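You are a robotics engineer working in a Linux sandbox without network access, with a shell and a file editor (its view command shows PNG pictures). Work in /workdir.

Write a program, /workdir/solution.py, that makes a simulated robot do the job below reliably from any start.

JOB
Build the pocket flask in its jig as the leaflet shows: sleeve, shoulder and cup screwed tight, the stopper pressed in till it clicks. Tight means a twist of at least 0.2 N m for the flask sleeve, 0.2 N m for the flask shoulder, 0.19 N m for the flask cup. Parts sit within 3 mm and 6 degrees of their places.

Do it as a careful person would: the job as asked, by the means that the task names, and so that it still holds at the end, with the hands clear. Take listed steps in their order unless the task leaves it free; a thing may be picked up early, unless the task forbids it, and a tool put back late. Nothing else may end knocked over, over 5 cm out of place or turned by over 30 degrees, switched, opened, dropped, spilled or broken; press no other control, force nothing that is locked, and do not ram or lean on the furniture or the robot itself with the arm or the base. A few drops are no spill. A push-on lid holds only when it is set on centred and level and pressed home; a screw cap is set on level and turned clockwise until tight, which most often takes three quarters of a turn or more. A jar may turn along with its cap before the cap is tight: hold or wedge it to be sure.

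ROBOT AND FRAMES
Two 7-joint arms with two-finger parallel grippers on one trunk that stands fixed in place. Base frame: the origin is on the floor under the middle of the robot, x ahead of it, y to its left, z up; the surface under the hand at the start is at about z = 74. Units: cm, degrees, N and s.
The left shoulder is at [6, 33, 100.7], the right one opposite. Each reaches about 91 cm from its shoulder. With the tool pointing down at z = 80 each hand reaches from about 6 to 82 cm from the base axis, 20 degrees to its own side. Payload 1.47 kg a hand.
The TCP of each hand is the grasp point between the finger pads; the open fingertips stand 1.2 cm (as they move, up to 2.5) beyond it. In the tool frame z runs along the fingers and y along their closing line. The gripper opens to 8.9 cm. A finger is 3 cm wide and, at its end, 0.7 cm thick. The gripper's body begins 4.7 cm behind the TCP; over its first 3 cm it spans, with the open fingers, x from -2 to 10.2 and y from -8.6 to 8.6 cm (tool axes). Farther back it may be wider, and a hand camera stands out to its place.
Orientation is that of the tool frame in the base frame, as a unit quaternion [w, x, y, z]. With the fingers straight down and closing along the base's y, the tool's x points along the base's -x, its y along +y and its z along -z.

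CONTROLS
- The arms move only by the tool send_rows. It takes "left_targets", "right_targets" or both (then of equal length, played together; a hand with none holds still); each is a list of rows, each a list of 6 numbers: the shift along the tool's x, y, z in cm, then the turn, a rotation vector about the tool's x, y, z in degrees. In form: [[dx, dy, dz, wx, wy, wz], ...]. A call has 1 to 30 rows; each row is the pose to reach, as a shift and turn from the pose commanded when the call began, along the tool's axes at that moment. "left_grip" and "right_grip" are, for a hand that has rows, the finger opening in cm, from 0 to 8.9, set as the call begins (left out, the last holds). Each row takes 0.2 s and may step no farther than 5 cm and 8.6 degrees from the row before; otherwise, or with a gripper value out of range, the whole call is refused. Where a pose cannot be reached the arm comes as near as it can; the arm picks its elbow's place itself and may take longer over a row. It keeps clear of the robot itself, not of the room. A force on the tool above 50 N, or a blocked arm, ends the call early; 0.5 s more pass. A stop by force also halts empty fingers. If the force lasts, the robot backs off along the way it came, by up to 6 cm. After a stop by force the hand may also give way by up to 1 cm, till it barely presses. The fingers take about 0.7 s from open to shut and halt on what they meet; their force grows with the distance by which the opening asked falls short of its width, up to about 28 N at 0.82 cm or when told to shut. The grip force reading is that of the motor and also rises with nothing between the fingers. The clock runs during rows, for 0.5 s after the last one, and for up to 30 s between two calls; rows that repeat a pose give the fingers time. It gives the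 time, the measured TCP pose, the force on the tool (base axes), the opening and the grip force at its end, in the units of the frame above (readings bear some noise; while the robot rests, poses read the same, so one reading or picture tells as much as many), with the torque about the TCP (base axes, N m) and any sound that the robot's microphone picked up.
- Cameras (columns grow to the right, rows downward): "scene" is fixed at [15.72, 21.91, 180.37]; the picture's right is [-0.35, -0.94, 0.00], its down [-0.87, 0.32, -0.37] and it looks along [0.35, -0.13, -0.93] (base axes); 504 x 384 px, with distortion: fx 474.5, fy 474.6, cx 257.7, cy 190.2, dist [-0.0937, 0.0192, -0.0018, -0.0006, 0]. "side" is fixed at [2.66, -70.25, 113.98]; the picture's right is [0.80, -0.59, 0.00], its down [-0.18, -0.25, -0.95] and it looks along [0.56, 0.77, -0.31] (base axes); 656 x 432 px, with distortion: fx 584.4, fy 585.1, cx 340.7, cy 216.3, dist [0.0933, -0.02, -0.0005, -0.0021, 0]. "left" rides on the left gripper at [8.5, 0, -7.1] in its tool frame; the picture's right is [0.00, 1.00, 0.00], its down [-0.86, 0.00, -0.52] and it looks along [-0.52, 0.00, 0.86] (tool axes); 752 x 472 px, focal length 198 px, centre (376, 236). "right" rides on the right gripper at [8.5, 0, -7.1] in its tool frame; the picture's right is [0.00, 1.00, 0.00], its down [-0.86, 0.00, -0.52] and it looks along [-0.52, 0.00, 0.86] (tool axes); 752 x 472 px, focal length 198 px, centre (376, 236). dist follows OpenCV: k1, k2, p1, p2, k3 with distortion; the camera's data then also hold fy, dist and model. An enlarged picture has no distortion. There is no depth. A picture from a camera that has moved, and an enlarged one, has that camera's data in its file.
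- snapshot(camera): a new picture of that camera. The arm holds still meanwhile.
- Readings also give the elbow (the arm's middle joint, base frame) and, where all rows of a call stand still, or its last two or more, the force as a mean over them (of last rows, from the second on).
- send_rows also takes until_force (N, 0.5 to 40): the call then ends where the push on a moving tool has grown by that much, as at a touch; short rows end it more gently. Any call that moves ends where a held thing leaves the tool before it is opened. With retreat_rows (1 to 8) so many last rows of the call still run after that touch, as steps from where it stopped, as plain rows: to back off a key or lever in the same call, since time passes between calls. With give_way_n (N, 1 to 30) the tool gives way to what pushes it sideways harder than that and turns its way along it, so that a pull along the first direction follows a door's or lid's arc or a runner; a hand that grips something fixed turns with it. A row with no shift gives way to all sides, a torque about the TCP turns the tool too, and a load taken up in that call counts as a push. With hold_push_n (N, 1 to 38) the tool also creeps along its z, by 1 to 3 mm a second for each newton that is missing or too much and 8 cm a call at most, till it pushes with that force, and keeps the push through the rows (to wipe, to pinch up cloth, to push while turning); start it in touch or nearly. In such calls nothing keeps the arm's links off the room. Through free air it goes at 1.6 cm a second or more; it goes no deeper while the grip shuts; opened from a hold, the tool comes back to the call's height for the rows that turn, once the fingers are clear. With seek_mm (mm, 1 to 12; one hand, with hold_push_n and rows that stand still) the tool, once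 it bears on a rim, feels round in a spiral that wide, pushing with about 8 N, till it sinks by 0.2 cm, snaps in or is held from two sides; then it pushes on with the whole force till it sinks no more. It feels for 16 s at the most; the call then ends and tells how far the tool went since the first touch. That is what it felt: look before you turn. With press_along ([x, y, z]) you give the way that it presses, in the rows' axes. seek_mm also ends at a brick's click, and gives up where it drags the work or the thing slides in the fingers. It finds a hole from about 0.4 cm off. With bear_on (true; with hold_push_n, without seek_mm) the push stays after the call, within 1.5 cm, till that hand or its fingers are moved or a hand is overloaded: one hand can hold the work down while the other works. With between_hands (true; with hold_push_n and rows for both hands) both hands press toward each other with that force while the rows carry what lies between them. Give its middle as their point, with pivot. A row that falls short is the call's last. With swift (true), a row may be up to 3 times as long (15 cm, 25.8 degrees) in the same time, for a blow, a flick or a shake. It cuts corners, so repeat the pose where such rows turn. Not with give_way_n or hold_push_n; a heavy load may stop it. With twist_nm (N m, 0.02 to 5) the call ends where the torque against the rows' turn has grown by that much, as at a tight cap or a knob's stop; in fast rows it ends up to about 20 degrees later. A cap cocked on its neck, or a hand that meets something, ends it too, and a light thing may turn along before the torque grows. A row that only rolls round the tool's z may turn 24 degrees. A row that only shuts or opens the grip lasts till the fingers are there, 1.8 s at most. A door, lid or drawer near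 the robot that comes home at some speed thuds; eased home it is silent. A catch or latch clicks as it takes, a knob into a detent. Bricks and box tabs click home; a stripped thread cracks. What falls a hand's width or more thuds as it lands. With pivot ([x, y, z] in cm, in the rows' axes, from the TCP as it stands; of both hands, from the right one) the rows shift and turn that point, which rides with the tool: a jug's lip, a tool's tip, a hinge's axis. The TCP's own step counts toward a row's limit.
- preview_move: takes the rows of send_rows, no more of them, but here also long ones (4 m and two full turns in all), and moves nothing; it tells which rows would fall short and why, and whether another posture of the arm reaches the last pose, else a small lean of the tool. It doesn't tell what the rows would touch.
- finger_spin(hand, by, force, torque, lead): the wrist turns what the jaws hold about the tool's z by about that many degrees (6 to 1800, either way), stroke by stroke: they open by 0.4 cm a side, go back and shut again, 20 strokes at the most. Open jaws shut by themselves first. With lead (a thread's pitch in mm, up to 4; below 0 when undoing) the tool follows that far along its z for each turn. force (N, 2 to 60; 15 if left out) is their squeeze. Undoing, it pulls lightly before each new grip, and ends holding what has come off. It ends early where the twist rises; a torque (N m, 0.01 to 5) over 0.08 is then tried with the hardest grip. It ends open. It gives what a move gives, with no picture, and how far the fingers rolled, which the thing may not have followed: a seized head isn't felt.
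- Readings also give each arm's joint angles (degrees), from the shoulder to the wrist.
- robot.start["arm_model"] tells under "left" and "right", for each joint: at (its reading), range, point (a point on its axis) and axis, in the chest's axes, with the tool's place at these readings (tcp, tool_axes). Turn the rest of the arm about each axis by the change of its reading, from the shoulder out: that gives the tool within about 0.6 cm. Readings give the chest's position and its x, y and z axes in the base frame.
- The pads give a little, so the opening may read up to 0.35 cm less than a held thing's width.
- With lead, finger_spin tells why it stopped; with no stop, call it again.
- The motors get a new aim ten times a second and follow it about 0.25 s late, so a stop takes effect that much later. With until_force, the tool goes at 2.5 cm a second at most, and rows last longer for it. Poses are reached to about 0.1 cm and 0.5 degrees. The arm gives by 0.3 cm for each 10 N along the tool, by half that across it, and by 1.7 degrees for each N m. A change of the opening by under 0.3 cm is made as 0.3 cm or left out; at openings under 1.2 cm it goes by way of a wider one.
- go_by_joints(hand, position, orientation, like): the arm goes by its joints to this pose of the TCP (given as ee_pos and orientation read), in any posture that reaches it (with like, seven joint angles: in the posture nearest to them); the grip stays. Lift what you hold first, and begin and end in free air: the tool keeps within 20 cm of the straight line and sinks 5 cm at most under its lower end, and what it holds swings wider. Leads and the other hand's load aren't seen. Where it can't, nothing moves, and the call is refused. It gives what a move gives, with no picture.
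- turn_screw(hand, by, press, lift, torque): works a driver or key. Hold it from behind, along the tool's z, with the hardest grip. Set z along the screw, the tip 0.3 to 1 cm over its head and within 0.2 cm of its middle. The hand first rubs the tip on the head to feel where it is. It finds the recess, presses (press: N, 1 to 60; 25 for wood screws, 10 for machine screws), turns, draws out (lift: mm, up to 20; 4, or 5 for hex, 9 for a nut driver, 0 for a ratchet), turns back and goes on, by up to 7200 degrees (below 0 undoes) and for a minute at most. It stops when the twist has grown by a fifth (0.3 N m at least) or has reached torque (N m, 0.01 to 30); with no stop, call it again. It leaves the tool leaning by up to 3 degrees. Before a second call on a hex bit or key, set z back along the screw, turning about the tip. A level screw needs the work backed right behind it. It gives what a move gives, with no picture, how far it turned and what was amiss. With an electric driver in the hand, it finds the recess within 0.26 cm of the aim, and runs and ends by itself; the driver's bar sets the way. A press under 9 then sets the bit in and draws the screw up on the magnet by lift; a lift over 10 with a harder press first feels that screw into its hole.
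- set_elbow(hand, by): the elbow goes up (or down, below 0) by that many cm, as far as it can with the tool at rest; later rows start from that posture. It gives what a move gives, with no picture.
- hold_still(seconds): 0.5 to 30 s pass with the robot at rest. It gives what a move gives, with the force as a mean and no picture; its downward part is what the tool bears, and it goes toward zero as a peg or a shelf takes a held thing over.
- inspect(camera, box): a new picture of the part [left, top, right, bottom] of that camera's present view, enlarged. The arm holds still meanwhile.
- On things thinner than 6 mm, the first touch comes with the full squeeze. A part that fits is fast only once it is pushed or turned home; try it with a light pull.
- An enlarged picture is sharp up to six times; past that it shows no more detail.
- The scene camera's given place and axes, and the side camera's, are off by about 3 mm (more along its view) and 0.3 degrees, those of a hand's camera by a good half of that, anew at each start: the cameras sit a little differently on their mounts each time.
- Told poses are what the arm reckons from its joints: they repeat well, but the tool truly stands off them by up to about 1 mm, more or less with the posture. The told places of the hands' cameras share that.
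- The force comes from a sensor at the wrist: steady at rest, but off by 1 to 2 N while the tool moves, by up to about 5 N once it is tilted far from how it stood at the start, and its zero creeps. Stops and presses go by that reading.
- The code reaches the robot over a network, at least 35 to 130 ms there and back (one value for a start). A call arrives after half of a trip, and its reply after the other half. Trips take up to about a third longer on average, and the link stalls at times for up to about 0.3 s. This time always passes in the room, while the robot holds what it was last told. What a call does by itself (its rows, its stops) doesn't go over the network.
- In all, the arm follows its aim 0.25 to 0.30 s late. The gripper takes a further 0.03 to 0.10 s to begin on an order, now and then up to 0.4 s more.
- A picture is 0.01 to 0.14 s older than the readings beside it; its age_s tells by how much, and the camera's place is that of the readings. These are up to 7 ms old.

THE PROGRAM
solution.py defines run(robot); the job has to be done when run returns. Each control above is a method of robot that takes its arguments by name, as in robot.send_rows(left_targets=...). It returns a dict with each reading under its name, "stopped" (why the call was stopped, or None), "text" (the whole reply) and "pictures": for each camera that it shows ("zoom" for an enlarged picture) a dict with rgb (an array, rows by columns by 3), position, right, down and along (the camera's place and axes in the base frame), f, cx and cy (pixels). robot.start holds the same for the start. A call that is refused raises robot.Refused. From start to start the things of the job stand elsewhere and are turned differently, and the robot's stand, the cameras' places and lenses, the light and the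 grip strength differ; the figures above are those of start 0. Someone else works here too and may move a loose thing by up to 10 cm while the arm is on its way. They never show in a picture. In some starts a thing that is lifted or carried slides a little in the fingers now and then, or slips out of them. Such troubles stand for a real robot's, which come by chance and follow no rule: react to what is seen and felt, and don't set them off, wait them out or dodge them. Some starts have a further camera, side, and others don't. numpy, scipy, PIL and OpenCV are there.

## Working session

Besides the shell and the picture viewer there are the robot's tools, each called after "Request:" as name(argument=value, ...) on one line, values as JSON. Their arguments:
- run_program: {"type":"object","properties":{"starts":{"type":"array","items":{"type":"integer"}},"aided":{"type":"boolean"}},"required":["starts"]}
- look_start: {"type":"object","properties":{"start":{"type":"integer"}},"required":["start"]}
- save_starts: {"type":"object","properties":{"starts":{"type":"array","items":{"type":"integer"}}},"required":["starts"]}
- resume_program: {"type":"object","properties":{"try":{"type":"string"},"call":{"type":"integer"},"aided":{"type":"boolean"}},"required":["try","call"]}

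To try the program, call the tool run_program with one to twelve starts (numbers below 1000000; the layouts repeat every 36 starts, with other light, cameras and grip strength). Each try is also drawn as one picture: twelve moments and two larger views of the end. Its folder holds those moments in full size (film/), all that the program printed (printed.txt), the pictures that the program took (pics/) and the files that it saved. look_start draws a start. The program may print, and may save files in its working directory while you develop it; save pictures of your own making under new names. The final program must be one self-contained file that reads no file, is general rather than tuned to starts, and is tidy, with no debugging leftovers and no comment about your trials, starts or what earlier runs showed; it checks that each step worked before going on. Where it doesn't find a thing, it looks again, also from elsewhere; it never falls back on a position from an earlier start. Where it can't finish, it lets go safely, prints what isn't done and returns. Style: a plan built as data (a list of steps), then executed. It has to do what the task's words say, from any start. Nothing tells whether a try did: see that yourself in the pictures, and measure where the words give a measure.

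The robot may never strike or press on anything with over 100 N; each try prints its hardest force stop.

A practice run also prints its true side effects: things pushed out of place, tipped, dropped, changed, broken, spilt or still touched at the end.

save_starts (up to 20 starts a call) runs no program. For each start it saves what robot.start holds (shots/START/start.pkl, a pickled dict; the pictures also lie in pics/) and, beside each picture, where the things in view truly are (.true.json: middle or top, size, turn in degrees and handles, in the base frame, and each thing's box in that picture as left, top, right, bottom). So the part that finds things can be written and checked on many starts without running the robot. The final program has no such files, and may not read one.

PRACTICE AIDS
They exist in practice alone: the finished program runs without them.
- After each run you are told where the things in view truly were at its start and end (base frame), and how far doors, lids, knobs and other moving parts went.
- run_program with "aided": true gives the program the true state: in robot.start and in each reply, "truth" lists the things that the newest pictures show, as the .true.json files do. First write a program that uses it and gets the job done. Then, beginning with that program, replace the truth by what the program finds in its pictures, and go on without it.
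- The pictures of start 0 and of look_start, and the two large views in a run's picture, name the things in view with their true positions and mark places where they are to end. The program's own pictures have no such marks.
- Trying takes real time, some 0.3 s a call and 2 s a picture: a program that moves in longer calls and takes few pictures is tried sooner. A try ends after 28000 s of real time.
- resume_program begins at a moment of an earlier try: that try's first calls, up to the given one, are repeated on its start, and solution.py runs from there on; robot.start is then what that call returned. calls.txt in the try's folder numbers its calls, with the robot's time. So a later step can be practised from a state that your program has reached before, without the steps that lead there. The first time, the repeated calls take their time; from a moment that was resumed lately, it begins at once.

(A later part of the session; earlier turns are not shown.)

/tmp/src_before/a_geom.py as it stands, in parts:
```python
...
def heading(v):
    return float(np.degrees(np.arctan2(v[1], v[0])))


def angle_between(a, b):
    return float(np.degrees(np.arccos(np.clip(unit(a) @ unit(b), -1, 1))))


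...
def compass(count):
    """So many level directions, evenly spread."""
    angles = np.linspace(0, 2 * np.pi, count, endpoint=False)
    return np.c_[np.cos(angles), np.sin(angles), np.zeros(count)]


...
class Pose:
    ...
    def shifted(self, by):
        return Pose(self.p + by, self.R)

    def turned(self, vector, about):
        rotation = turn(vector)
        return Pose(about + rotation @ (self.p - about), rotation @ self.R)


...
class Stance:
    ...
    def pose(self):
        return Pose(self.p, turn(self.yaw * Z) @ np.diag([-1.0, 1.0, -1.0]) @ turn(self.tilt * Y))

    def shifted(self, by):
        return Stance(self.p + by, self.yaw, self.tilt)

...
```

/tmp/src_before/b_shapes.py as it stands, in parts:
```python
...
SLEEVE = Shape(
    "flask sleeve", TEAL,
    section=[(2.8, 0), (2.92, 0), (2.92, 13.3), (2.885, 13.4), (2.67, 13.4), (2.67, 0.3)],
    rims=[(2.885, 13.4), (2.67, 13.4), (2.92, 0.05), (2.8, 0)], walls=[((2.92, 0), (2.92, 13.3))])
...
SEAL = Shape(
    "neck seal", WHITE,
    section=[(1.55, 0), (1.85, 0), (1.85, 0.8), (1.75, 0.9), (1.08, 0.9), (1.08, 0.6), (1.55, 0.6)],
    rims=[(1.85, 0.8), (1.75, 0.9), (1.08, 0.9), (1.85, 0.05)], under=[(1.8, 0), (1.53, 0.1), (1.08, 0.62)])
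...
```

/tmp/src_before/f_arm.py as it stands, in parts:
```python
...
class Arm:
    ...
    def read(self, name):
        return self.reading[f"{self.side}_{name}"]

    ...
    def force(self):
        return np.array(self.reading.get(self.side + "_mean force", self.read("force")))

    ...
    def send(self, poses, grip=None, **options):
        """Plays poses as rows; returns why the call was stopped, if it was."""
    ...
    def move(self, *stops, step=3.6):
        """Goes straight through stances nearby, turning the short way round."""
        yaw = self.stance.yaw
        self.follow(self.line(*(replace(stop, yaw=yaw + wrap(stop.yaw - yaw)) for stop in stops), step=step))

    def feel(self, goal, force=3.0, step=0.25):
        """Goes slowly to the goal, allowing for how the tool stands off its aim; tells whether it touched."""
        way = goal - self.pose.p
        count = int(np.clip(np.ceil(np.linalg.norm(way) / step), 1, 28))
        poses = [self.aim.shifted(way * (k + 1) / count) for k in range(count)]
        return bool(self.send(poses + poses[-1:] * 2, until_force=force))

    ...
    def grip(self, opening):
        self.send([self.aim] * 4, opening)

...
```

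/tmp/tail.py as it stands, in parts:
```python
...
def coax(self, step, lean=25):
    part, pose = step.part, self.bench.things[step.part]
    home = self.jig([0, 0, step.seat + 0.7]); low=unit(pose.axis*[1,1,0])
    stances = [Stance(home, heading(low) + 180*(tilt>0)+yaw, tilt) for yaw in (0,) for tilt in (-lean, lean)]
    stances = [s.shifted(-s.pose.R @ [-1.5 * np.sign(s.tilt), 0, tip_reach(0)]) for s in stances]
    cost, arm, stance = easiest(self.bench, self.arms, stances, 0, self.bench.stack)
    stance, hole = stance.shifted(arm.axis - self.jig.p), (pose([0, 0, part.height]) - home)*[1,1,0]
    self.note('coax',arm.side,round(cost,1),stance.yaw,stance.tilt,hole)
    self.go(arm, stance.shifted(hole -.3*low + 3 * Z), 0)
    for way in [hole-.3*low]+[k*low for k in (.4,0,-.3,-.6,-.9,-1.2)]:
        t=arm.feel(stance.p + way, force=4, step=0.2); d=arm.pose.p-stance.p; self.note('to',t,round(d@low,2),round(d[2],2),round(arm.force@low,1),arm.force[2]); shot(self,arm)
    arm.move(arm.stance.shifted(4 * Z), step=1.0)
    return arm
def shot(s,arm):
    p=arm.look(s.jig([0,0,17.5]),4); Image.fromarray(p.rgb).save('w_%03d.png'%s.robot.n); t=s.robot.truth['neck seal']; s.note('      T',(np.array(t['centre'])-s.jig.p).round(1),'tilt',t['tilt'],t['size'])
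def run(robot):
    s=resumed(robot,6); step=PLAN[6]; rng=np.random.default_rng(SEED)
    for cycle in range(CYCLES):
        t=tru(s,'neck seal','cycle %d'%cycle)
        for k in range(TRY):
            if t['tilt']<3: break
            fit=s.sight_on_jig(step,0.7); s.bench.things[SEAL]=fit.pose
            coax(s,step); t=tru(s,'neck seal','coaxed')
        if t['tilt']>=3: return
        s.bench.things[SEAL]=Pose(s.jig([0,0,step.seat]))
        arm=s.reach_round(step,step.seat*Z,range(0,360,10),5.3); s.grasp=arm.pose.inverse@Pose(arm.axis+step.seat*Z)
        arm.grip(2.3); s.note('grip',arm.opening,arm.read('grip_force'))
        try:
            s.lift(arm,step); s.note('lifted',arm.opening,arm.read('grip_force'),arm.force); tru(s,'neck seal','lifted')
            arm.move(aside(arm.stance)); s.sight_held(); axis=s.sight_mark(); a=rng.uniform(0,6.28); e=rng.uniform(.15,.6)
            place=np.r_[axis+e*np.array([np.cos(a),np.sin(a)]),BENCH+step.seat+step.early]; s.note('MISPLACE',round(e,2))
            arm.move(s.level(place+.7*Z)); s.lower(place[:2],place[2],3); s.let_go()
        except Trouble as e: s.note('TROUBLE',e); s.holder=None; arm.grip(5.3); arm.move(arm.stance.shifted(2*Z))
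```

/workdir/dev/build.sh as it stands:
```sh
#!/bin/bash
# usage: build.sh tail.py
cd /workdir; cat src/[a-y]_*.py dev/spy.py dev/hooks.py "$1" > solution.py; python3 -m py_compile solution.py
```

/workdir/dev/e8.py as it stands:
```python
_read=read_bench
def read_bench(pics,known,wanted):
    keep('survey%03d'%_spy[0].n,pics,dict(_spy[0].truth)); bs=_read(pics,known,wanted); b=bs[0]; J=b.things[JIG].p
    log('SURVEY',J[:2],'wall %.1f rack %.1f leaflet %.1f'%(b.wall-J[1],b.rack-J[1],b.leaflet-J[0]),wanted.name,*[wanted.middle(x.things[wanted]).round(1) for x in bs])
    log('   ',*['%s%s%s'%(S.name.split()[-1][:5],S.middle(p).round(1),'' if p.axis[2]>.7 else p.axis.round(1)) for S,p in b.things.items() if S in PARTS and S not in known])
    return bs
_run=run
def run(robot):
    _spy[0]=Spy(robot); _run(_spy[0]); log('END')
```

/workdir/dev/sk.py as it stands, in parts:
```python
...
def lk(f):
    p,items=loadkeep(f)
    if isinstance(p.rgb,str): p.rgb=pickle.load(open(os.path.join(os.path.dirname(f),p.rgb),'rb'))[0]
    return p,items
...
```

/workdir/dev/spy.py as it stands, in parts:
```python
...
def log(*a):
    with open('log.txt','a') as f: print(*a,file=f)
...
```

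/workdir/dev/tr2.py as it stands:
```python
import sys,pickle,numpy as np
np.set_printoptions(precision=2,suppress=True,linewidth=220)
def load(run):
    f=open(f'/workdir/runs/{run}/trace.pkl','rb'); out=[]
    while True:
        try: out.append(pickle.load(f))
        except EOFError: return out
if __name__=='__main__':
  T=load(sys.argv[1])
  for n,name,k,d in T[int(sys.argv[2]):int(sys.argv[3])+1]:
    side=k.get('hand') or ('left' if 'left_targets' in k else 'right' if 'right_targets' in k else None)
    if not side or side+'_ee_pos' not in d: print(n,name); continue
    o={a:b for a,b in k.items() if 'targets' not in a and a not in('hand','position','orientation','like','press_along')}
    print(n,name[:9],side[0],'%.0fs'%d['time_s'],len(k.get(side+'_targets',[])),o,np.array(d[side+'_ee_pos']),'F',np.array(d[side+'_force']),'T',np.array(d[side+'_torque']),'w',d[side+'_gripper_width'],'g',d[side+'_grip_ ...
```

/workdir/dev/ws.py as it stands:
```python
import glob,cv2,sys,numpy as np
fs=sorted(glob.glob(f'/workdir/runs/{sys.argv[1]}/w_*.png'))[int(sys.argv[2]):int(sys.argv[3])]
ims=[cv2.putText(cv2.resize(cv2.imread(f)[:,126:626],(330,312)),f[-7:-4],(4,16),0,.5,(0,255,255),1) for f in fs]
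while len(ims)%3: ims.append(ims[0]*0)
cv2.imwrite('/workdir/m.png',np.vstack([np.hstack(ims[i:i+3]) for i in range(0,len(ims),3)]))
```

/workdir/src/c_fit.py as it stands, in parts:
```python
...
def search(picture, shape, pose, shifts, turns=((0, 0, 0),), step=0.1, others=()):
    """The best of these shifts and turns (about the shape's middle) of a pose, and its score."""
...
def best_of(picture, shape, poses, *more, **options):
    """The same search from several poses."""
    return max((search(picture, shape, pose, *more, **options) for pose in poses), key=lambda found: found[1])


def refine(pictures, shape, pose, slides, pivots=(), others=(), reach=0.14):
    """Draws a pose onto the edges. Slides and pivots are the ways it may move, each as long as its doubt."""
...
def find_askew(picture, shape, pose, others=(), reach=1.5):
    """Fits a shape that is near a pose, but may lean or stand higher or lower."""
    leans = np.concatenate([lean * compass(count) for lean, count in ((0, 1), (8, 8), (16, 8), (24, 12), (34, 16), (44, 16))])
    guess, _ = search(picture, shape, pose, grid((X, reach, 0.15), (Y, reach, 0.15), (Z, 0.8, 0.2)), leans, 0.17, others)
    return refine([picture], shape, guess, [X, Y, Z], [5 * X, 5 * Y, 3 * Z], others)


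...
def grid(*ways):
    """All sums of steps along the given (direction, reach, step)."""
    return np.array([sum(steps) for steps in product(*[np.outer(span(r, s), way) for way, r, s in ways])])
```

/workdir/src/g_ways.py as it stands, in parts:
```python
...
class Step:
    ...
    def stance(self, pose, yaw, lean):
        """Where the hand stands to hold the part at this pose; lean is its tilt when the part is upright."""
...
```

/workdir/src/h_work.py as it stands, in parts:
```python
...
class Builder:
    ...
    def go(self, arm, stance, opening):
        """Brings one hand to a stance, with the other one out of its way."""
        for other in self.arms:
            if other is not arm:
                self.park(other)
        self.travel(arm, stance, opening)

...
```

```bash
cd /workdir; grep -v '    fit' runs/036_start269/log.txt | cut -c1-150; python3 dev/ws.py 036_start269 0 6
```

```text
 [1 494s] T cycle 0 [-0.5 -0.2 17.4] tilt 35
 [3 498s] check [-0.623 -0.15   0.15 ] 35.1 -4.3 0.94
 [3 498s] coax left 0.1 -156.44879199566282 -25 [-1.098 -0.357  0.   ]
 [6 519s] to False 0.84 -0.04 0.4 -0.19
 [7 519s]       T [-0.5 -0.2 17.4] tilt 35 [3.7, 3.7, 0.9]
 [8 521s] to False 0.38 -0.04 0.3 -0.12
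 [9 521s]       T [-0.5 -0.2 17.4] tilt 32 [3.7, 3.7, 0.9]
 [10 522s] to False 0.03 0.08 0.7 0.15
 [11 522s]       T [-0.3 -0.1 17.4] tilt 26 [3.7, 3.7, 0.9]
 [12 524s] to False -0.27 -0.02 0.4 -0.04
 [13 524s]       T [-0.1 -0.1 17.5] tilt 14 [3.7, 3.7, 0.9]
 [14 526s] to False -0.67 -0.04 0.8 0.94
 [15 526s]       T [ 0.1  0.1 17.5] tilt 12 [3.7, 3.7, 0.9]
 [16 528s] to False -0.85 -0.04 0.6 0.33
 [17 528s]       T [ 0.3  0.1 17.5] tilt 12 [3.7, 3.7, 0.9]
 [18 529s] to False -1.18 0.05 0.3 1.05
 [19 529s]       T [ 0.2  0.2 17.2] tilt 1 [3.7, 3.7, 0.9]
 [21 531s] T coaxed [ 0.1  0.  17.2] tilt 0
 [26 546s] grip 3.68 27.9
 [27 548s] lifted 3.08 14.9 [-0.43  0.43 -0.99]
 [28 548s] T lifted [ 0.2 -0.2 17.4] tilt 1
 [29 548s] TROUBLE stopped in row 1 (left hand): the held thing left the tool; the commanded pose is now the measured one
```

View /workdir/m.png

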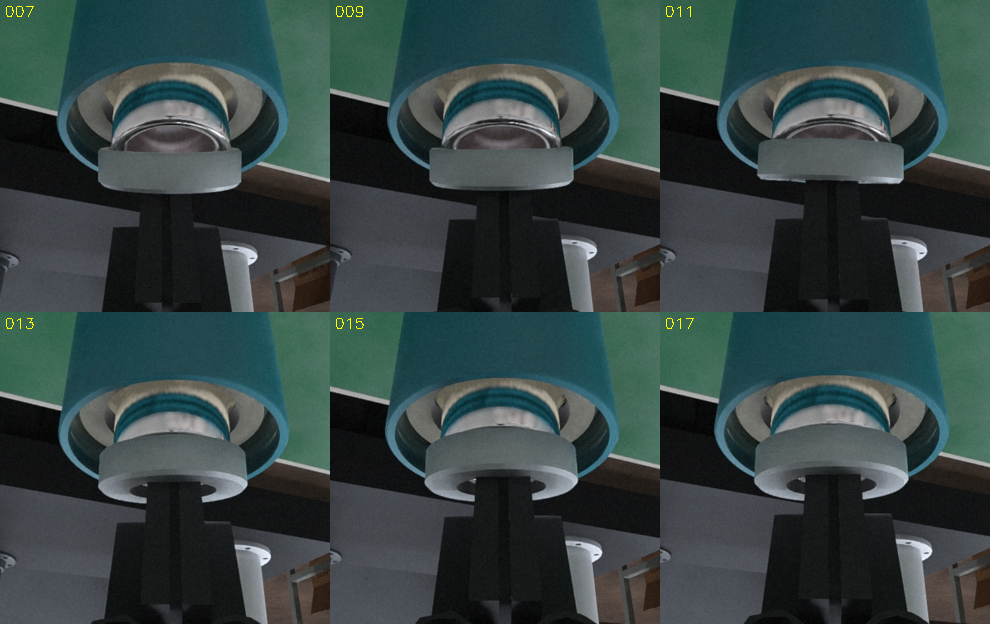

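```bash
cd /workdir/dev; python3 - <<'P'
s=open('x4.py').read()
s=s.replace("for way in [hole-.3*low]+[k*low for k in (.4,0,-.3,-.6,-.9,-1.2)]:\n        t=arm.feel(stance.p + way, force=4, step=0.2);","for way,pace in ((hole-.3*low,.3),(-.3*low,PACE),(-1.2*low,PACE)):\n        t=arm.feel(stance.p + way, force=4, step=pace);")
s=s.replace("; shot(self,arm)\n","\n")
a=s.index("        arm.grip(2.3)")
s=s[:a]+'''        a=rng.uniform(0,6.28); e=rng.uniform(.2,.7); s.note('MISPLACE',round(e,2))
        arm.grip(3.3); st=arm.stance
        try: arm.send([st.shifted(.5*Z).pose,st.shifted(.9*Z).pose,st.shifted(.9*Z+e*np.array([np.cos(a),np.sin(a),0])).pose])
        except Trouble as e: pass
        arm.grip(5.3); arm.move(arm.stance.shifted(3*Z))
'''
s=s.replace("self.note('to',t,round(d@low,2),round(d[2],2),round(arm.force@low,1),arm.force[2])","F.append((t,round(float(d@low),2),round(float(arm.force@low),1),float(arm.force[2])))").replace("    arm.move(arm.stance.shifted(4 * Z), step=1.0)","    self.note(F[1:]); arm.move(arm.stance.shifted(4 * Z), step=1.0)").replace("    self.go(arm, stance.shifted(hole -","    F=[]; self.go(arm, stance.shifted(hole -")
open('x4.py','w').write(s)
P
(python3 res2.py 032_start269 193; echo SEED=1; echo CYCLES=9; echo TRY=4; echo PACE=.05; cat x4.py) > /tmp/tail.py; cd ..; dev/build.sh /tmp/tail.py
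```

```text
(no output)
```

Request:
resume_program(try="032_start269", call=193, aided=true)

```text
start 269: the program ran to its end; ended at 635 s after 82 calls; force stops 0; side effects: none; picture: runs/037_start269/film.png
truly, at the start (base frame, cm): flask foot middle [49.6, -14.3, 75.6], turned 80.0 degrees; foot spring middle [58.6, -43.0, 74.8], turned -60.0 degrees; liner cushion middle [71.3, 17.5, 75.1], turned 143.0 degrees; slim glass liner middle [52.1, 12.3, 80.2], turned -33.0 degrees; spacer ring middle [57.2, 34.2, 74.6], turned 2.0 degrees; neck seal middle [41.6, 8.7, 74.4], turned -158.0 degrees; carrying ring middle [62.4, -25.5, 76.3], turned -90.0 degrees; inner beaker middle [51.7, -25.3, 75.3], turned 76.0 degrees; flask sleeve middle [41.0, 24.3, 76.9], turned 58.0 degrees; flask shoulder middle [40.9, -7.5, 76.0], turned -104.0 degrees; flask stopper middle [70.8, 9.3, 75.3], turned 62.0 degrees; flask cup middle [43.2, -37.4, 76.0], turned -11.0 degrees; temperature probe middle [37.7, -51.4, 74.7], turned 0.0 degrees; temperature probe middle [45.7, -51.4, 74.7], turned 0.0 degrees; temperature probe middle [41.7, -52.6, 74.7], turned 0.0 degrees
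truly, at the end (base frame, cm): flask foot middle [56.5, -1.0, 76.8], turned 90.0 degrees; slim glass liner middle [56.5, -0.9, 85.1], turned -37.0 degrees; spacer ring middle [56.5, -0.9, 89.3], turned 8.0 degrees; neck seal middle [56.5, -0.9, 91.2], turned -157.0 degrees; carrying ring middle [62.4, -25.5, 76.3], turned -90.0 degrees; inner beaker middle [51.7, -25.3, 75.3], turned 76.0 degrees; flask sleeve middle [56.5, -1.0, 84.1], turned 92.0 degrees; flask shoulder middle [40.9, -7.5, 76.0], turned -104.0 degrees; flask stopper middle [70.8, 9.3, 75.3], turned 62.0 degrees; flask cup middle [43.2, -37.4, 76.0], turned -11.0 degrees; temperature probe middle [45.7, -51.4, 74.7], turned 0.0 degrees; test flask middle [64.5, -55.0, 83.9], turned -90.0 degrees; leaflet middle [88.5, 1.3, 87.3], turned -96.0 degrees; temperature probe middle [53.7, -51.4, 74.7], turned 0.0 degrees; temperature probe middle [49.7, -52.6, 74.7], turned 0.0 degrees; temperature probe middle [41.7, -52.6, 74.7], turned 0.0 degrees
```

```bash
cd /workdir; grep -v '    fit' runs/037_start269/log.txt | cut -c1-110 | sed 's/^ \[[0-9]* [0-9]*s\]//'
```

```text
 T cycle 0 [-0.5 -0.2 17.4] tilt 35
 check [-0.619 -0.151  0.139] 35.1 -4.3 0.94
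 coax left 0.1 -156.52243847346685 -25 [-1.094 -0.357  0.   ]
 [(False, -0.31, 0.7, 0.18), (False, -1.16, 0.6, 0.2)]
 T coaxed [ 0.2  0.1 17.2] tilt 0
 MISPLACE 0.68
 T cycle 1 [-0.   0.  17.2] tilt 0
 MISPLACE 0.67
 T cycle 2 [-0.   0.  17.2] tilt 0
 MISPLACE 0.41
 T cycle 3 [ 0.1  0.  17.2] tilt 0
 MISPLACE 0.4
 T cycle 4 [ 0.2  0.  17.2] tilt 0
 MISPLACE 0.21
 T cycle 5 [ 0.1 -0.1 17.2] tilt 0
 MISPLACE 0.47
 T cycle 6 [ 0.1 -0.1 17.2] tilt 0
 MISPLACE 0.59
 T cycle 7 [ 0.1  0.1 17.2] tilt 0
 MISPLACE 0.43
 T cycle 8 [ 0.1  0.1 17.2] tilt 0
 MISPLACE 0.4
```

```bash
cd /workdir; python3 dev/tr2.py 037_start269 15 26 | cut -c1-210
```

```text
15 send_rows l 545s 4 {'left_grip': 3.3} [56.4  -1.02 93.43] F [-0.3  0.1  0. ] T [-0.01 -0.06  0.  ] w 3.68 g 10.6  
16 send_rows l 546s 3 {} [55.73 -0.98 94.34] F [ 0.   0.4 -1.1] T [-0.05 -0.04  0.  ] w 3.44 g 5.9  
17 send_rows l 548s 4 {'left_grip': 5.3} [55.74 -0.99 94.29] F [-0.2  0.4  0. ] T [-0.05 -0.03  0.  ] w 5.32 g 0.1  
18 send_rows l 549s 3 {} [55.76 -1.05 97.34] F [-0.6  0.5 -0.1] T [-0.06 -0.1   0.  ] w 5.32 g 0.0  
19 snapshot
20 send_rows l 551s 4 {'left_grip': 5.3} [56.44 -1.03 97.33] F [-0.4  0.4  0. ] T [-0.06 -0.08 -0.01] w 5.32 g 0.1  
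21 send_rows l 553s 3 {'until_force': 5} [56.44 -0.98 94.59] F [-0.2  0.3  0. ] T [-0.03 -0.05  0.  ] w 5.32 g 0.1  
22 send_rows l 554s 5 {'until_force': 4} [56.43 -1.   93.47] F [-0.3  0.5 -0.1] T [-0.06 -0.05  0.01] w 5.32 g 0.0  
23 send_rows l 556s 4 {'left_grip': 3.3} [56.43 -1.   93.48] F [-0.4  0.5  0.1] T [-0.05 -0.05  0.01] w 3.68 g 10.8  
24 send_rows l 557s 3 {} [56.37 -0.95 94.33] F [-0.2  0.4 -1.1] T [-0.04 -0.08 -0.01] w 3.4 g 3.2 stopped in row 3 (left hand): the held thing left the tool;  
25 send_rows l 558s 4 {'left_grip': 5.3} [56.37 -0.96 94.32] F [-0.5  0.4 -0.2] T [-0.05 -0.09  0.  ] w 5.32 g 0.0  
26 send_rows l 560s 3 {} [56.34 -1.   97.37] F [-0.4  0.5 -0.1] T [-0.06 -0.08  0.01] w 5.36 g 0.0  
```

```bash
cd /workdir; awk '/way foot spring/{f=1} f' runs/032_start283/log.txt | cut -c1-150 | head -32; sed -n 60,154p src/c_fit.py
```

```text
 [72 177s] way foot spring right [  1.707  -8.    200.    200.   ] [56.462 -6.06  76.8  ]
    fit k010_077_foot_spring_sight_loose moved [0.041 0.031 0.   ] tilt 0.0 yaw 0.0 match 0.85
 [77 197s] loose foot spring [ 35.741 -22.669  74.8  ] [0. 0. 1.] 0.85
 [80 202s] grip 2.04 24.1 [-0.38 -0.28  0.63]
    fit k011_083_foot_spring_sight_held moved [-0.042 -0.02  -0.025] tilt 0.0 yaw 0.0 match 0.81
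    fit k012_084_flask_foot_sight_mark moved [-0.007  0.019  0.   ] tilt 0.0 yaw 0.0 match 0.82
 [86 211s] put [0.076 0.028 3.455] [-0.41  0.02  0.27]
    fit k013_089_foot_spring_sight_on_jig moved [-0.053  0.011 -0.049] tilt 1.1 yaw 0.0 match 0.74
 [89 214s] check [0.38  0.087 0.456] 5.5 -0.2 0.85
 [90 214s] TRUTH after foot spring [56.5, -6.1, 77.6] 53.0 tilt 0 [76.8, 78.4]
 [90 214s] TROUBLE foot spring it sits askew
 [90 214s] way foot spring right [ 0.622  0.    80.    80.   ] [56.462 -6.06  76.8  ]
 [95 227s] grip 1.04 0.1 [-0.24 -0.21  1.38]
 [96 228s] TROUBLE foot spring the fingers do not hold it as meant
    fit k014_100_foot_spring_sight_on_jig moved [ 0.012 -0.036 -0.099] tilt 0.8 yaw 0.0 match 0.85
 [100 250s] check [ 0.014 -0.096 -0.249] 0.8 0.0 0.85
 [100 250s] way foot spring right [  0.621   0.    110.    110.   ] [56.462 -6.06  76.8  ]
 [105 273s] TROUBLE foot spring the fingers met something beside it
    fit k015_109_foot_spring_sight_on_jig moved [0.038 0.037 0.011] tilt 2.9 yaw -0.0 match 0.86
 [109 294s] check [ 0.052 -0.031 -0.14 ] 2.9 -0.0 0.86
 [109 294s] way foot spring right [  0.621   0.    140.    140.   ] [56.462 -6.06  76.8  ]
 [114 317s] TROUBLE foot spring the fingers met something beside it
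    fit k016_118_foot_spring_sight_on_jig moved [ 0.091 -0.053 -0.108] tilt 3.7 yaw -0.0 match 0.89
 [118 336s] check [ 0.039 -0.009 -0.109] 3.7 -0.0 0.89
 [118 336s] way foot spring right [  0.621   0.    170.    170.   ] [56.462 -6.06  76.8  ]
 [123 358s] TROUBLE foot spring the fingers met something beside it
    fit k017_128_foot_spring_sight_on_jig moved [ 0.077 -0.063 -0.133] tilt 3.1 yaw -0.0 match 0.93
 [128 378s] check [ 0.036  0.025 -0.134] 3.1 -0.0 0.93
 [128 378s] way foot spring right [  0.621   0.    200.    200.   ] [56.462 -6.06  76.8  ]
 [133 400s] TROUBLE foot spring the fingers met something beside it
    fit k018_138_foot_spring_sight_on_jig moved [-0.008 -0.13  -0.142] tilt 2.5 yaw -0.0 match 0.91
 [138 419s] check [0.01  0.15  0.157] 2.5 -0.0 0.91
        """Colour gradients along columns and rows, on a scale that favours neither dark nor light."""
        level = np.log(cv2.GaussianBlur(self.rgb.astype(np.float32), (0, 0), blur) + 25)
        return [cv2.Sobel(level, cv2.CV_32F, dx, 1 - dx, scale=blur / 8) for dx in (1, 0)]

    def edge_strength(self, uv, normals, blur):
        """The gradient across edges with these normals, less what runs along them."""
        if blur not in self._slopes:
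            self._slopes[blur] = self.slopes(blur)
        gx, gy = (sample(g, uv) for g in self._slopes[blur])
        nx, ny = normals[..., :1], normals[..., 1:]
        across, along = np.linalg.norm(gx * nx + gy * ny, axis=-1), np.linalg.norm(gx * ny - gy * nx, axis=-1)
        return np.maximum(across - 1.5 * along, 0)

    def outline(self, shape, pose, others=(), gap=0.15):
        """The shape's edge points that show (in its frame), with their normals in the picture."""
        points, ways = shape.edges(pose.inverse(self.eye), gap)
        shown = self.shows(pose(points))
        for other, place in others:
            shown &= ~other.hides(place.inverse(pose(points)), place.inverse(self.eye))
        points, ways = points[shown], ways[shown]
        along = unit(self.project(pose(points + 0.01 * ways)) - self.project(pose(points)))
        return points, along[:, ::-1] * [1, -1]


@dataclass
class Fit:
    pose: Pose
    match: float            # share of the expected edges that were found in their place
    expected: int = 0       # how many points of edges that were


def search(picture, shape, pose, shifts, turns=((0, 0, 0),), step=0.1, others=()):
    """The best of these shifts and turns (about the shape's middle) of a pose, and its score."""
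    middle = shape.middle(pose)
    blur = max(1.0, round(step * picture.f / np.linalg.norm(middle - picture.eye)) / 2)
    best, best_score = pose, 0.0
    for vector in turns:
        turned = pose.turned(vector, middle)
        points, normals = picture.outline(shape, turned, others, gap=0.3)
        if len(points) < 12:
            continue
        strength = picture.edge_strength(picture.project(turned(points) + shifts[:, None]), normals, blur)
        scores = (strength / (strength + 0.04)).mean(1)
        if scores.max() > best_score:
            best, best_score = turned.shifted(shifts[scores.argmax()]), float(scores.max())
    return best, best_score


def best_of(picture, shape, poses, *more, **options):
    """The same search from several poses."""
    return max((search(picture, shape, pose, *more, **options) for pose in poses), key=lambda found: found[1])


def refine(pictures, shape, pose, slides, pivots=(), others=(), reach=0.14):
    """Draws a pose onto the edges. Slides and pivots are the ways it may move, each as long as its doubt."""
    slides, pivots = np.reshape(slides, (-1, 3)), np.reshape(pivots, (-1, 3))
    if not shape.lines:
        pivots = pivots - np.outer(pivots @ unit(pose.axis), unit(pose.axis))    # a turn about its axis does not show
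    middle = shape.middle(pose)

    def moved(x):
        return pose.turned(x[len(slides):] @ pivots, middle).shifted(x[:len(slides)] @ slides)

    def misses(x):
        at = moved(x)
        return np.concatenate([((picture.project(at(points)) - uv) * normals).sum(1) * scale
                               for picture, points, uv, normals, scale in found])

    x = np.zeros(len(slides) + len(pivots))
    for width in (reach, 0.09, 0.06, 0.05):
        found, expected = [], 0
        for picture in pictures:
            points, normals = picture.outline(shape, moved(x), others)
            if len(points) < 12:
                continue
            scale = np.linalg.norm(middle - picture.eye) / picture.f
            offsets = span(max(width / scale, 2.0) + 0.5, 0.5)
            uv = picture.project(moved(x)(points))
            strength = picture.edge_strength(uv[:, None] + offsets[:, None] * normals[:, None], normals[:, None], 1.0)
            before, here, after = strength[:, :-2], strength[:, 1:-1], strength[:, 2:]
            peaks = (here >= before) & (here > after) & (here > 0.008)
            rank = peaks * here / (here + 0.02) / (1 + (offsets[1:-1] * scale / width * 1.5) ** 2)
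            rows = np.flatnonzero(peaks.any(1))
            k = rank[rows].argmax(1)
            a, b, c = before[rows, k], here[rows, k], after[rows, k]
            offset = offsets[k + 1] + 0.25 * (a - c) / (a - 2 * b + c)
            found.append((picture, points[rows], uv[rows] + offset[:, None] * normals[rows], normals[rows], scale))
            expected += len(points)
        if sum(len(entry[1]) for entry in found) < 12:
            return Fit(pose, 0.0)
        noise = width / 4
        x = least_squares(lambda x: np.r_[misses(x) / noise, x], x, loss="cauchy").x
    return Fit(moved(x), float((np.abs(misses(x)) < 0.03).sum() / expected), expected)
```

```bash
cd /workdir/dev; cat sk.py | head -30; cat > s4.py <<'P'
from sk import *
import re,time
def hanging(picture, shape, home, others):
    middle=shape.middle(home)
    poses=[home.turned(tilt*np.cross(Z,way),middle).shifted(min(0.018*tilt,0.68)*way+0.22*Z) for tilt in range(8,53,6) for way in compass(int(8+tilt/2))]
    guess,_=best_of(picture,shape,poses,grid((X,.24,.08),(Y,.24,.08),(Z,.1,.1)),step=0.08,others=others)
    return refine([picture],shape,guess,[.3*X,.3*Y,.2*Z],[5*X,5*Y],others)
for run in sys.argv[1:]:
  L=open(f'/workdir/runs/{run}/log.txt').read()
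  print(run,re.findall(r'TRUTH after neck seal (.*?) \S+ tilt (\d+)',L))
  for f in sorted(glob.glob(f'/workdir/runs/{run}/k*neck_seal_sight_on_jig.pkl'))[:7]:
    p,items=lk(f); J=items[1][1].p; home=Pose(J+16.75*Z); others=items[1:]
    t0=time.time(); a=hanging(p,SEAL,home,others); t1=time.time(); b=find_askew(p,SEAL,Pose(home.p+.6*Z),others,2.7)
    print('  ',f.split('/')[-1][:8],'home %.2f'%items[0][1].p[2],*['| %s %2.0f %4.0f m %.2f'%((SEAL.middle(x.pose)-SEAL.middle(home)).round(2),angle_between(x.pose.axis,Z),heading(x.pose.axis),x.match) for x in(a,b)],'%.1f %.1f'%(t1-t0,time.time()-t1))
P
cd ..; dev/build.sh dev/e8.py; cd dev; for r in 257 282 276 261; do python3 s4.py 032_start$r > /tmp/s4_$r.txt 2>&1 & done; wait; cat /tmp/s4_{257,282,276,261}.txt
```

```text
import sys
from lib import *
def lk(f):
    p,items=loadkeep(f)
    if isinstance(p.rgb,str): p.rgb=pickle.load(open(os.path.join(os.path.dirname(f),p.rgb),'rb'))[0]
    return p,items
if __name__=='__main__':
    ims=[]
    for pat in sys.argv[1:]:
        for f in sorted(glob.glob('/workdir/runs/'+pat)):
            p,items=lk(f); im=draw(p,items[:1]); cv2.putText(im,f.split('/')[-2][4:]+' '+f.split('/')[-1][:-4],(4,16),0,.55,(255,255,0),1); ims.append(im)
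    mont(ims,cols=2)
032_start257 [('[56.4, 4.6, 91.4]', '43')]
   k040_212 home 90.66 | [-0.12  0.67  0.14] 43   98 m 0.94 | [-0.17  0.48  0.03] 28  178 m 0.53 2.4 25.6
   k041_216 home 91.02 | [-0.12  0.65  0.18] 44   97 m 0.82 | [-0.13  0.88  0.76] 44   92 m 0.57 1.7 23.1
   k042_218 home 91.04 | [-0.12  0.52  0.22] 43   98 m 0.85 | [2.07 2.56 1.43]  8   80 m 0.45 1.9 26.2
   k043_222 home 90.95 | [-0.13  0.67  0.19] 44   97 m 0.81 | [-0.11  0.5   0.02] 35   97 m 0.56 1.9 21.4
   k044_224 home 91.39 | [-0.13  0.53  0.24] 43   98 m 0.84 | [2.11 2.72 0.89]  8   54 m 0.41 2.0 11.8
032_start282 [('[57.0, 14.1, 91.4]', '26')]
   k038_207 home 90.81 | [0.53 0.08 0.2 ] 26   25 m 0.87 | [ 0.71 -0.17  0.58] 30   23 m 0.62 2.4 25.6
   k039_209 home 91.23 | [0.49 0.16 0.17] 26   26 m 0.92 | [0.45 0.25 0.28] 23   35 m 0.65 3.3 23.3
   k040_211 home 91.12 | [0.48 0.07 0.2 ] 26   25 m 0.96 | [ 0.44 -0.04  0.3 ] 23   20 m 0.67 2.9 24.0
   k041_215 home 91.20 | [0.5  0.15 0.17] 26   26 m 0.90 | [0.46 0.23 0.25] 24   36 m 0.66 3.2 15.9
   k042_217 home 91.17 | [0.48 0.07 0.18] 26   25 m 0.95 | [ 0.44 -0.06  0.29] 24   20 m 0.67 2.4 12.9
032_start276 [('[66.2, -5.7, 91.4]', '29')]
   k039_199 home 90.98 | [-0.29  0.35  0.18] 29  138 m 0.90 | [0.24 0.46 0.42] 39   -0 m 0.43 2.6 23.0
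   k040_201 home 90.94 | [-0.29  0.35  0.18] 29  138 m 0.86 | [-0.29  0.35  0.18] 29  138 m 0.85 2.9 19.5
   k043_227 home 91.51 | [-0.41  0.45  0.13] 37  136 m 0.87 | [-0.75  0.55  0.34] 42   40 m 0.59 2.6 17.3
   k044_229 home 90.88 | [-0.41  0.38  0.14] 37  136 m 0.90 | [-0.28  0.06  0.07] 39  -73 m 0.41 3.0 17.4
032_start261 [('[56.4, 4.6, 91.3]', '36')]
   k036_188 home 90.68 | [-0.15  0.67  0.1 ] 36  106 m 0.92 | [0.02 0.31 0.08] 11  -66 m 0.41 2.6 22.7
   k037_192 home 91.26 | [-0.13  0.69  0.1 ] 37  107 m 0.91 | [-0.12  0.7   0.15] 34   99 m 0.74 2.3 26.6
   k040_236 home 91.22 | [-0.54  0.69  0.07] 36  132 m 0.85 | [-0.46  0.89  0.56] 38  128 m 0.58 3.3 27.6
   k041_238 home 91.13 | [-0.52  0.57  0.08] 36  131 m 0.87 | [-0.52  0.57  0.08] 36  131 m 0.88 3.5 18.5
```

```bash
cd /workdir/dev; python3 - <<'P'
s=open('s4.py').read()
s=s.replace("b=find_askew(p,SEAL,Pose(home.p+.6*Z),others,2.7)","g,_=search(p,SEAL,home,grid((X,.3,.05),(Y,.3,.05),(Z,.45,.15))+.3*Z,step=.05,others=others); b=refine([p],SEAL,g,[X,Y,Z],[5*X,5*Y,3*Z],others)")
s=s.replace("sorted(glob.glob(f'/workdir/runs/{run}/k*neck_seal_sight_on_jig.pkl'))[:7]","sorted(glob.glob(f'/workdir/runs/{run}/k*neck_seal_sight_on_jig.pkl')+glob.glob(f'/workdir/runs/{run}/k*sleeve_sight_on_jig.pkl'))[:7]")
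s=s.replace("others=items[1:]","others=items[1:]+[(SLEEVE,Pose(J+3.4*Z))]*('sleeve' in f)").replace("[:8],'home %.2f'%items[0][1].p[2]","[:17]").replace(",'%.1f %.1f'%(t1-t0,time.time()-t1)","")
open('s5.py','w').write(s)
P
ls -d ../runs/030_* | xargs -n1 basename | tr '\n' ' '; for r in 032_start255 032_start259 032_start263 030_start243 030_start244 030_start245 030_start249 030_start239; do python3 s5.py $r > /tmp/s5_$r.txt 2>&1 & done; wait; cat /tmp/s5_*.txt
```

```text
030_start217 030_start218 030_start224 030_start230 030_start231 030_start234 030_start239 030_start241 030_start243 030_start244 030_start245 030_start249 030_start239 []
   k040_262_flask_sl | [ 0.25 -0.06  0.16] 19   -7 m 0.45 | [-0.11 -0.29 -0.13]  2   58 m 0.50
   k045_278_neck_sea | [0.24 0.09 0.28] 12   64 m 0.91 | [0.31 0.03 0.38]  7   54 m 0.65
   k046_282_neck_sea | [0.16 0.17 0.19] 12   65 m 0.94 | [0.16 0.17 0.22]  6   72 m 0.65
   k047_309_neck_sea | [ 0.11 -0.05  0.03]  9  -79 m 0.62 | [ 0.1  -0.04  0.03]  0  -37 m 0.90
030_start243 []
   k035_190_flask_sl | [ 0.22 -0.25 -0.03] 33  -88 m 0.47 | [ 0.36  0.22 -0.41]  2 -126 m 0.47
   k039_207_neck_sea | [-0.16  0.4   0.27] 15  116 m 0.94 | [-0.26  0.26  0.06]  9   96 m 0.60
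   k040_233_neck_sea | [-0.09  0.09  0.28] 12  133 m 0.97 | [-0.08  0.06  0.27]  1  -64 m 0.56
   k041_237_neck_sea | [-0.21  0.22  0.19] 14  124 m 0.88 | [-0.21  0.28  0.23] 12  132 m 0.90
   k042_263_neck_sea | [-0.01 -0.03 -0.  ]  8  -61 m 0.69 | [-0.01 -0.02  0.  ]  0  -16 m 0.93
030_start244 []
   k035_179_flask_sl | [-0.05 -0.   -0.  ] 18 -102 m 0.47 | [ 0.08  0.31 -0.26]  0   53 m 0.44
   k039_197_neck_sea | [-0.02 -0.07 -0.02]  7 -117 m 0.64 | [-0.02 -0.08  0.01]  0 -101 m 0.88
030_start245 []
   k037_211_flask_sl | [ 0.15 -0.33  0.32] 16  -42 m 0.41 | [-0.18  0.14 -0.21]  2 -144 m 0.39
   k041_228_neck_sea | [-0.06 -0.03  0.21] 10 -170 m 0.91 | [-0.04 -0.05  0.22]  5 -143 m 0.59
   k042_230_neck_sea | [-0.12  0.02  0.2 ] 11 -173 m 0.95 | [-0.11  0.04  0.19]  7  161 m 0.64
   k043_257_neck_sea | [ 0.06 -0.1   0.02]  7  -64 m 0.67 | [ 0.03 -0.06  0.01]  1  -31 m 0.87
030_start249 []
   k042_286_flask_sl | [-0.12 -0.42  0.06] 49  -95 m 0.45 | [ 0.22  0.13 -0.15]  1  139 m 0.52
   k047_304_neck_sea | [ 0.08 -0.06 -0.03]  1  -11 m 0.79 | [ 0.1  -0.07  0.02]  0   -3 m 0.76
032_start255 [('[51.0, -1.2, 91.4]', '25'), ('[51.4, -0.9, 91.5]', '15'), ('[51.5, -1.0, 91.5]', '11'), ('[51.5, -1.0, 91.2]', '0')]
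   k034_174_flask_sl | [ 0.29 -0.41  0.04] 21  -95 m 0.43 | [-0.09  0.19 -0.18]  1  -63 m 0.42
   k038_199_neck_sea | [-0.41 -0.12  0.22] 25 -176 m 0.89 | [-0.22 -0.15  0.26]  4 -102 m 0.51
   k043_244_neck_sea | [-0.12  0.14  0.3 ] 15  120 m 0.85 | [-0.05  0.19  0.17]  3 -146 m 0.47
   k044_247_neck_sea | [-0.08  0.22  0.33] 15  121 m 0.83 | [-0.08  0.21  0.32] 15  120 m 0.81
   k045_273_neck_sea | [-0.02 -0.01  0.27] 11  123 m 0.89 | [-0.01 -0.02  0.24]  4  145 m 0.54
   k046_275_neck_sea | [-0.01  0.1   0.27] 11  122 m 0.83 | [-0.01  0.1   0.27] 11  122 m 0.84
   k047_306_neck_sea | [ 0.01 -0.01  0.04] 10  -96 m 0.53 | [ 0.   -0.04  0.03]  0 -115 m 0.87
032_start259 [('[55.9, 14.0, 91.3]', '46'), ('[56.5, 13.9, 91.4]', '10'), ('[56.6, 14.0, 91.2]', '0')]
   k033_182_flask_sl | [-0.02 -0.1   0.01] 19  -58 m 0.47 | [-0.11  0.18 -0.13]  1   30 m 0.49
   k037_206_neck_sea | [-0.68  0.03  0.07] 46  179 m 0.91 | [0.15 0.3  0.86]  3  -89 m 0.46
   k042_241_neck_sea | [ 0.   -0.05  0.18] 10 -139 m 0.91 | [ 0.   -0.05  0.18] 10 -139 m 0.91
   k043_267_neck_sea | [ 0.06 -0.03 -0.05]  5  -92 m 0.63 | [ 0.05 -0.   -0.03]  0  -67 m 0.89
032_start263 [('[51.2, 3.8, 91.5]', '15'), ('[51.5, 3.9, 91.2]', '0')]
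   k033_183_flask_sl | [-0.02 -0.07  0.05] 19  -79 m 0.44 | [ 0.24  0.27 -0.16]  2 -172 m 0.45
   k037_202_neck_sea | [-0.25 -0.25  0.32] 15 -137 m 0.88 | [-0.08 -0.25  0.41]  5 -104 m 0.39
   k038_228_neck_sea | [ 0.05 -0.09  0.04]  0   11 m 0.88 | [ 0.05 -0.09  0.04]  0   11 m 0.88
```

```bash
cd /workdir; grep -h " loose " runs/0{2[0-9],30,32}_*/log.txt | python3 -c "
import sys,re,collections,numpy as np
D=collections.defaultdict(list)
for l in sys.stdin:
    m=re.search(r'loose ([a-z ]+) \[(.*?)\] \[(.*?)\] (\S+)',l)
    if not m: continue
    p=[float(x) for x in m[2].split()]; a=[float(x) for x in m[3].split()]
    D[m[1],'up' if a[2]>.9 else 'down' if a[2]<-.9 else 'side'].append((float(m[4]),round(p[0]),round(p[1]),round(p[2],1)))
for k in sorted(D):
    v=sorted(x for x in D[k] if x[0]>=.45); print(k,len(v),[x[0] for x in v[:9]],'med',v[len(v)//2][0] if v else None)
for k in('side','down'): print(sorted(x for x in D['neck seal',k] if x[0]>=.55))
"; grep -n "def find_fallen" -A22 src/c_fit.py
```

```text
('carrying ring', 'up') 26 [0.84, 0.84, 0.84, 0.86, 0.86, 0.86, 0.87, 0.88, 0.88] med 0.89
('flask cup', 'down') 2 [0.88, 0.96] med 0.96
('flask cup', 'side') 8 [0.73, 0.75, 0.75, 0.75, 0.78, 0.92, 0.92, 0.93] med 0.78
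('flask cup', 'up') 31 [0.77, 0.77, 0.86, 0.86, 0.9, 0.91, 0.93, 0.94, 0.94] med 0.97
('flask foot', 'side') 6 [0.48, 0.51, 0.55, 0.55, 0.56, 0.56] med 0.55
('flask foot', 'up') 77 [0.47, 0.6, 0.61, 0.78, 0.85, 0.85, 0.86, 0.86, 0.86] med 0.92
('flask shoulder', 'down') 8 [0.76, 0.82, 0.87, 0.88, 0.89, 0.9, 0.91, 0.91] med 0.89
('flask shoulder', 'side') 11 [0.53, 0.55, 0.57, 0.6, 0.61, 0.61, 0.66, 0.73, 0.76] med 0.61
('flask shoulder', 'up') 33 [0.74, 0.74, 0.76, 0.77, 0.77, 0.78, 0.79, 0.79, 0.79] med 0.82
('flask sleeve', 'side') 52 [0.65, 0.68, 0.69, 0.69, 0.69, 0.7, 0.7, 0.72, 0.73] med 0.8
('flask sleeve', 'up') 36 [0.59, 0.65, 0.65, 0.7, 0.7, 0.7, 0.72, 0.73, 0.74] med 0.81
('flask stopper', 'down') 2 [0.9, 0.9] med 0.9
('flask stopper', 'side') 5 [0.45, 0.45, 0.48, 0.88, 0.92] med 0.48
('flask stopper', 'up') 28 [0.86, 0.87, 0.88, 0.88, 0.89, 0.89, 0.9, 0.9, 0.9] med 0.93
('foot spring', 'side') 5 [0.55, 0.56, 0.57, 0.58, 0.6] med 0.57
('foot spring', 'up') 54 [0.59, 0.68, 0.72, 0.72, 0.73, 0.73, 0.74, 0.74, 0.77] med 0.85
('glass liner', 'side') 8 [0.51, 0.51, 0.58, 0.6, 0.62, 0.68, 0.7, 0.73] med 0.62
('glass liner', 'up') 125 [0.55, 0.55, 0.56, 0.56, 0.56, 0.56, 0.56, 0.57, 0.57] med 0.71
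('inner beaker', 'down') 10 [0.72, 0.73, 0.76, 0.78, 0.79, 0.79, 0.81, 0.81, 0.85] med 0.79
('inner beaker', 'side') 9 [0.66, 0.67, 0.67, 0.71, 0.72, 0.77, 0.78, 0.95, 0.96] med 0.72
('inner beaker', 'up') 27 [0.7, 0.9, 0.95, 0.96, 0.96, 0.96, 0.96, 0.96, 0.97] med 0.97
('liner cushion', 'side') 2 [0.85, 0.92] med 0.92
('liner cushion', 'up') 45 [0.63, 0.69, 0.86, 0.91, 0.92, 0.93, 0.94, 0.95, 0.95] med 0.97
('neck seal', 'down') 49 [0.85, 0.91, 0.92, 0.92, 0.92, 0.93, 0.93, 0.93, 0.93] med 0.94
('neck seal', 'side') 79 [0.46, 0.47, 0.5, 0.5, 0.52, 0.52, 0.52, 0.58, 0.58] med 0.67
('neck seal', 'up') 67 [0.64, 0.81, 0.88, 0.88, 0.88, 0.88, 0.89, 0.89, 0.89] med 0.94
('spacer ring', 'down') 31 [0.89, 0.9, 0.97, 0.97, 0.97, 0.98, 0.98, 0.98, 0.98] med 1.0
('spacer ring', 'side') 0 [] med None
('spacer ring', 'up') 41 [0.86, 0.87, 0.88, 0.88, 0.88, 0.88, 0.89, 0.89, 0.89] med 0.91
[(0.58, 60, 12, 76.4), (0.58, 61, 7, 75.7), (0.58, 77, -5, 77.0), (0.59, 76, -4, 75.8), (0.61, 53, 9, 75.7), (0.61, 64, 10, 74.4), (0.62, 34, 3, 76.1), (0.62, 60, 3, 77.1), (0.62, 60, 3, 77.5), (0.62, 60, 8, 76.6), (0.62, 71, -56, 75.8), (0.63, 60, 8, 77.0), (0.63, 61, -5, 76.8), (0.64, 60, -7, 77.9), (0.64, 60, 8, 76.9), (0.64, 60, 9, 76.4), (0.65, 31, 4, 76.6), (0.65, 60, 8, 76.7), (0.65, 60, 8, 76.8), (0.65, 61, 10, 76.6), (0.65, 76, 1, 76.3), (0.66, 59, 5, 75.8), (0.66, 60, -1, 75.5), (0.66, 61, 5, 76.6), (0.66, 76, -5, 75.7), (0.67, 33, 1, 76.7), (0.67, 60, -2, 76.8), (0.67, 60, -1, 75.4), (0.67, 60, -1, 75.9), (0.67, 61, 10, 74.2), (0.67, 73, 21, 76.2), (0.67, 75, -5, 75.8), (0.67, 75, 20, 75.9), (0.67, 86, -2, 75.5), (0.68, 60, 9, 76.3), (0.68, 61, 0, 76.2), (0.68, 61, 0, 76.5), (0.68, 73, 21, 77.0), (0.69, 64, 10, 75.8), (0.69, 64, 57, 75.0), (0.7, 67, 65, 76.5), (0.7, 76, 1, 75.4), (0.71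, 61, 0, 76.5), (0.71, 61, 0, 76.6), (0.71, 61, 4, 76.9), (0.71, 64, 56, 75.9), (0.71, 76, 0, 75.5), (0.71, 76, 0, 75.6), (0.72, 73, 21, 75.6), (0.72, 86, -2, 76.0), (0.73, 70, 46, 75.9), (0.74, 73, 19, 76.6), (0.75, 76, -53, 75.8), (0.76, 34, 1, 75.6), (0.76, 62, -9, 75.2), (0.76, 75, 3, 75.6), (0.76, 76, -55, 75.0), (0.78, 60, 11, 75.4), (0.79, 61, 2, 75.9), (0.79, 62, -2, 75.0), (0.8, 60, 7, 76.4), (0.8, 63, -6, 75.0), (0.8, 71, -54, 77.2), (0.8, 86, -3, 75.3), (0.81, 60, 1, 75.3), (0.81, 62, 1, 74.9), (0.82, 60, 2, 76.4), (0.83, 53, 9, 75.4), (0.85, 61, -1, 75.8), (0.86, 61, -1, 75.8), (0.87, 61, 0, 76.0), (1.0, 64, 3, 75.8)]
[(0.85, 61, 43, 74.6), (0.91, 63, -33, 74.3), (0.92, 61, 43, 74.5), (0.92, 63, -33, 74.3), (0.92, 63, -33, 74.5), (0.93, 63, -33, 74.2), (0.93, 63, -33, 74.3), (0.93, 63, -33, 74.3), (0.93, 63, -33, 74.3), (0.93, 63, -33, 74.5), (0.93, 63, -33, 74.5), (0.93, 63, -33, 74.5), (0.93, 63, -33, 74.5), (0.93, 63, -33, 74.5), (0.93, 63, -33, 74.5), (0.93, 63, -33, 74.5), (0.93, 63, -33, 74.5), (0.93, 64, -33, 74.5), (0.94, 63, -33, 74.2), (0.94, 63, -33, 74.3), (0.94, 63, -33, 74.5), (0.94, 63, -33, 74.5), (0.94, 63, -33, 74.5), (0.94, 63, -33, 74.5), (0.94, 63, -33, 74.5), (0.94, 63, -33, 74.5), (0.94, 63, -33, 74.5), (0.94, 63, -33, 74.5), (0.94, 63, -33, 74.5), (0.94, 63, -33, 74.5), (0.94, 64, -33, 74.3), (0.94, 64, -33, 74.5), (0.95, 52, 28, 74.5), (0.95, 63, -33, 74.2), (0.95, 63, -33, 74.3), (0.95, 63, -33, 74.3), (0.95, 63, -33, 74.3), (0.95, 63, -33, 74.3), (0.95, 63, -33, 74.5), (0.95, 63, -33, 74.5), (0.95, 63, -33, 74.5), (0.95, 63, -33, 74.5), (0.96, 63, -33, 74.3), (0.96, 63, -33, 74.3), (0.96, 63, -33, 74.3), (0.96, 63, -33, 74.5), (0.96, 63, -33, 74.5), (0.96, 64, -33, 74.3), (0.97, 52, 28, 74.5)]
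180:def find_fallen(picture, shape, spot, others=()):
181-    """Fits a short shape that rests near a spot in any way: upright, leaning, on its side or on its head."""
182-    def roughly(model, tilt, step):
183-        headings = np.linspace(0, 360, 1 + round(23 * np.sin(np.radians(tilt))), endpoint=False)
184-        starts = [resting(shape, spot, toward, tilt) for toward in headings]
185-        return best_of(picture, model, starts, grid((X, 2.2, 0.2), (Y, 2.2, 0.2)), step=step, others=others)[0]
186-
187-    def closely(pose):
188-        nearer = unit(picture.eye - spot)
189-        guess, _ = search(picture, shape.all_round, pose, grid((X, 0.3, 0.1), (Y, 0.3, 0.1), (nearer, 0.5, 0.5)) + 0.3 * nearer,
190-                          grid((pose.R[:, 0], 5, 5), (pose.R[:, 1], 5, 5)), others=others)
191-        return refine([picture], shape.all_round, guess, [X, Y, Z], [5 * X, 5 * Y, 5 * Z], others)
192-
193-    def merit(fit):
194-        return fit.expected * (fit.match - 0.4)
195-
196-    if shape is SPRING:     # its bright coils fit any outline, so only their run is judged
197-        fits = [Fit(*search(picture, COILS, roughly(COILS, tilt, 0.02), grid((X, 0.3, 0.05), (Y, 0.3, 0.05)),
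198-                            grid((Z, 9, 3)), 0.02, others)) for tilt in (0, 90)]
199-        return max((Fit(fit.pose, fit.match * (1.35 if lies(fit.pose) else 1.14)) for fit in fits), key=lambda fit: fit.match)
200-    fit = max((closely(roughly(shape.all_round, tilt, 0.2)) for tilt in (0, 14, 28, 45, 70, 90, 108, 135, 152, 166, 180)), key=merit)
201-    fit = max(fit, closely(shape.flipped(fit.pose)), key=merit)
202-    tilt = angle_between(fit.pose.axis, Z)
```

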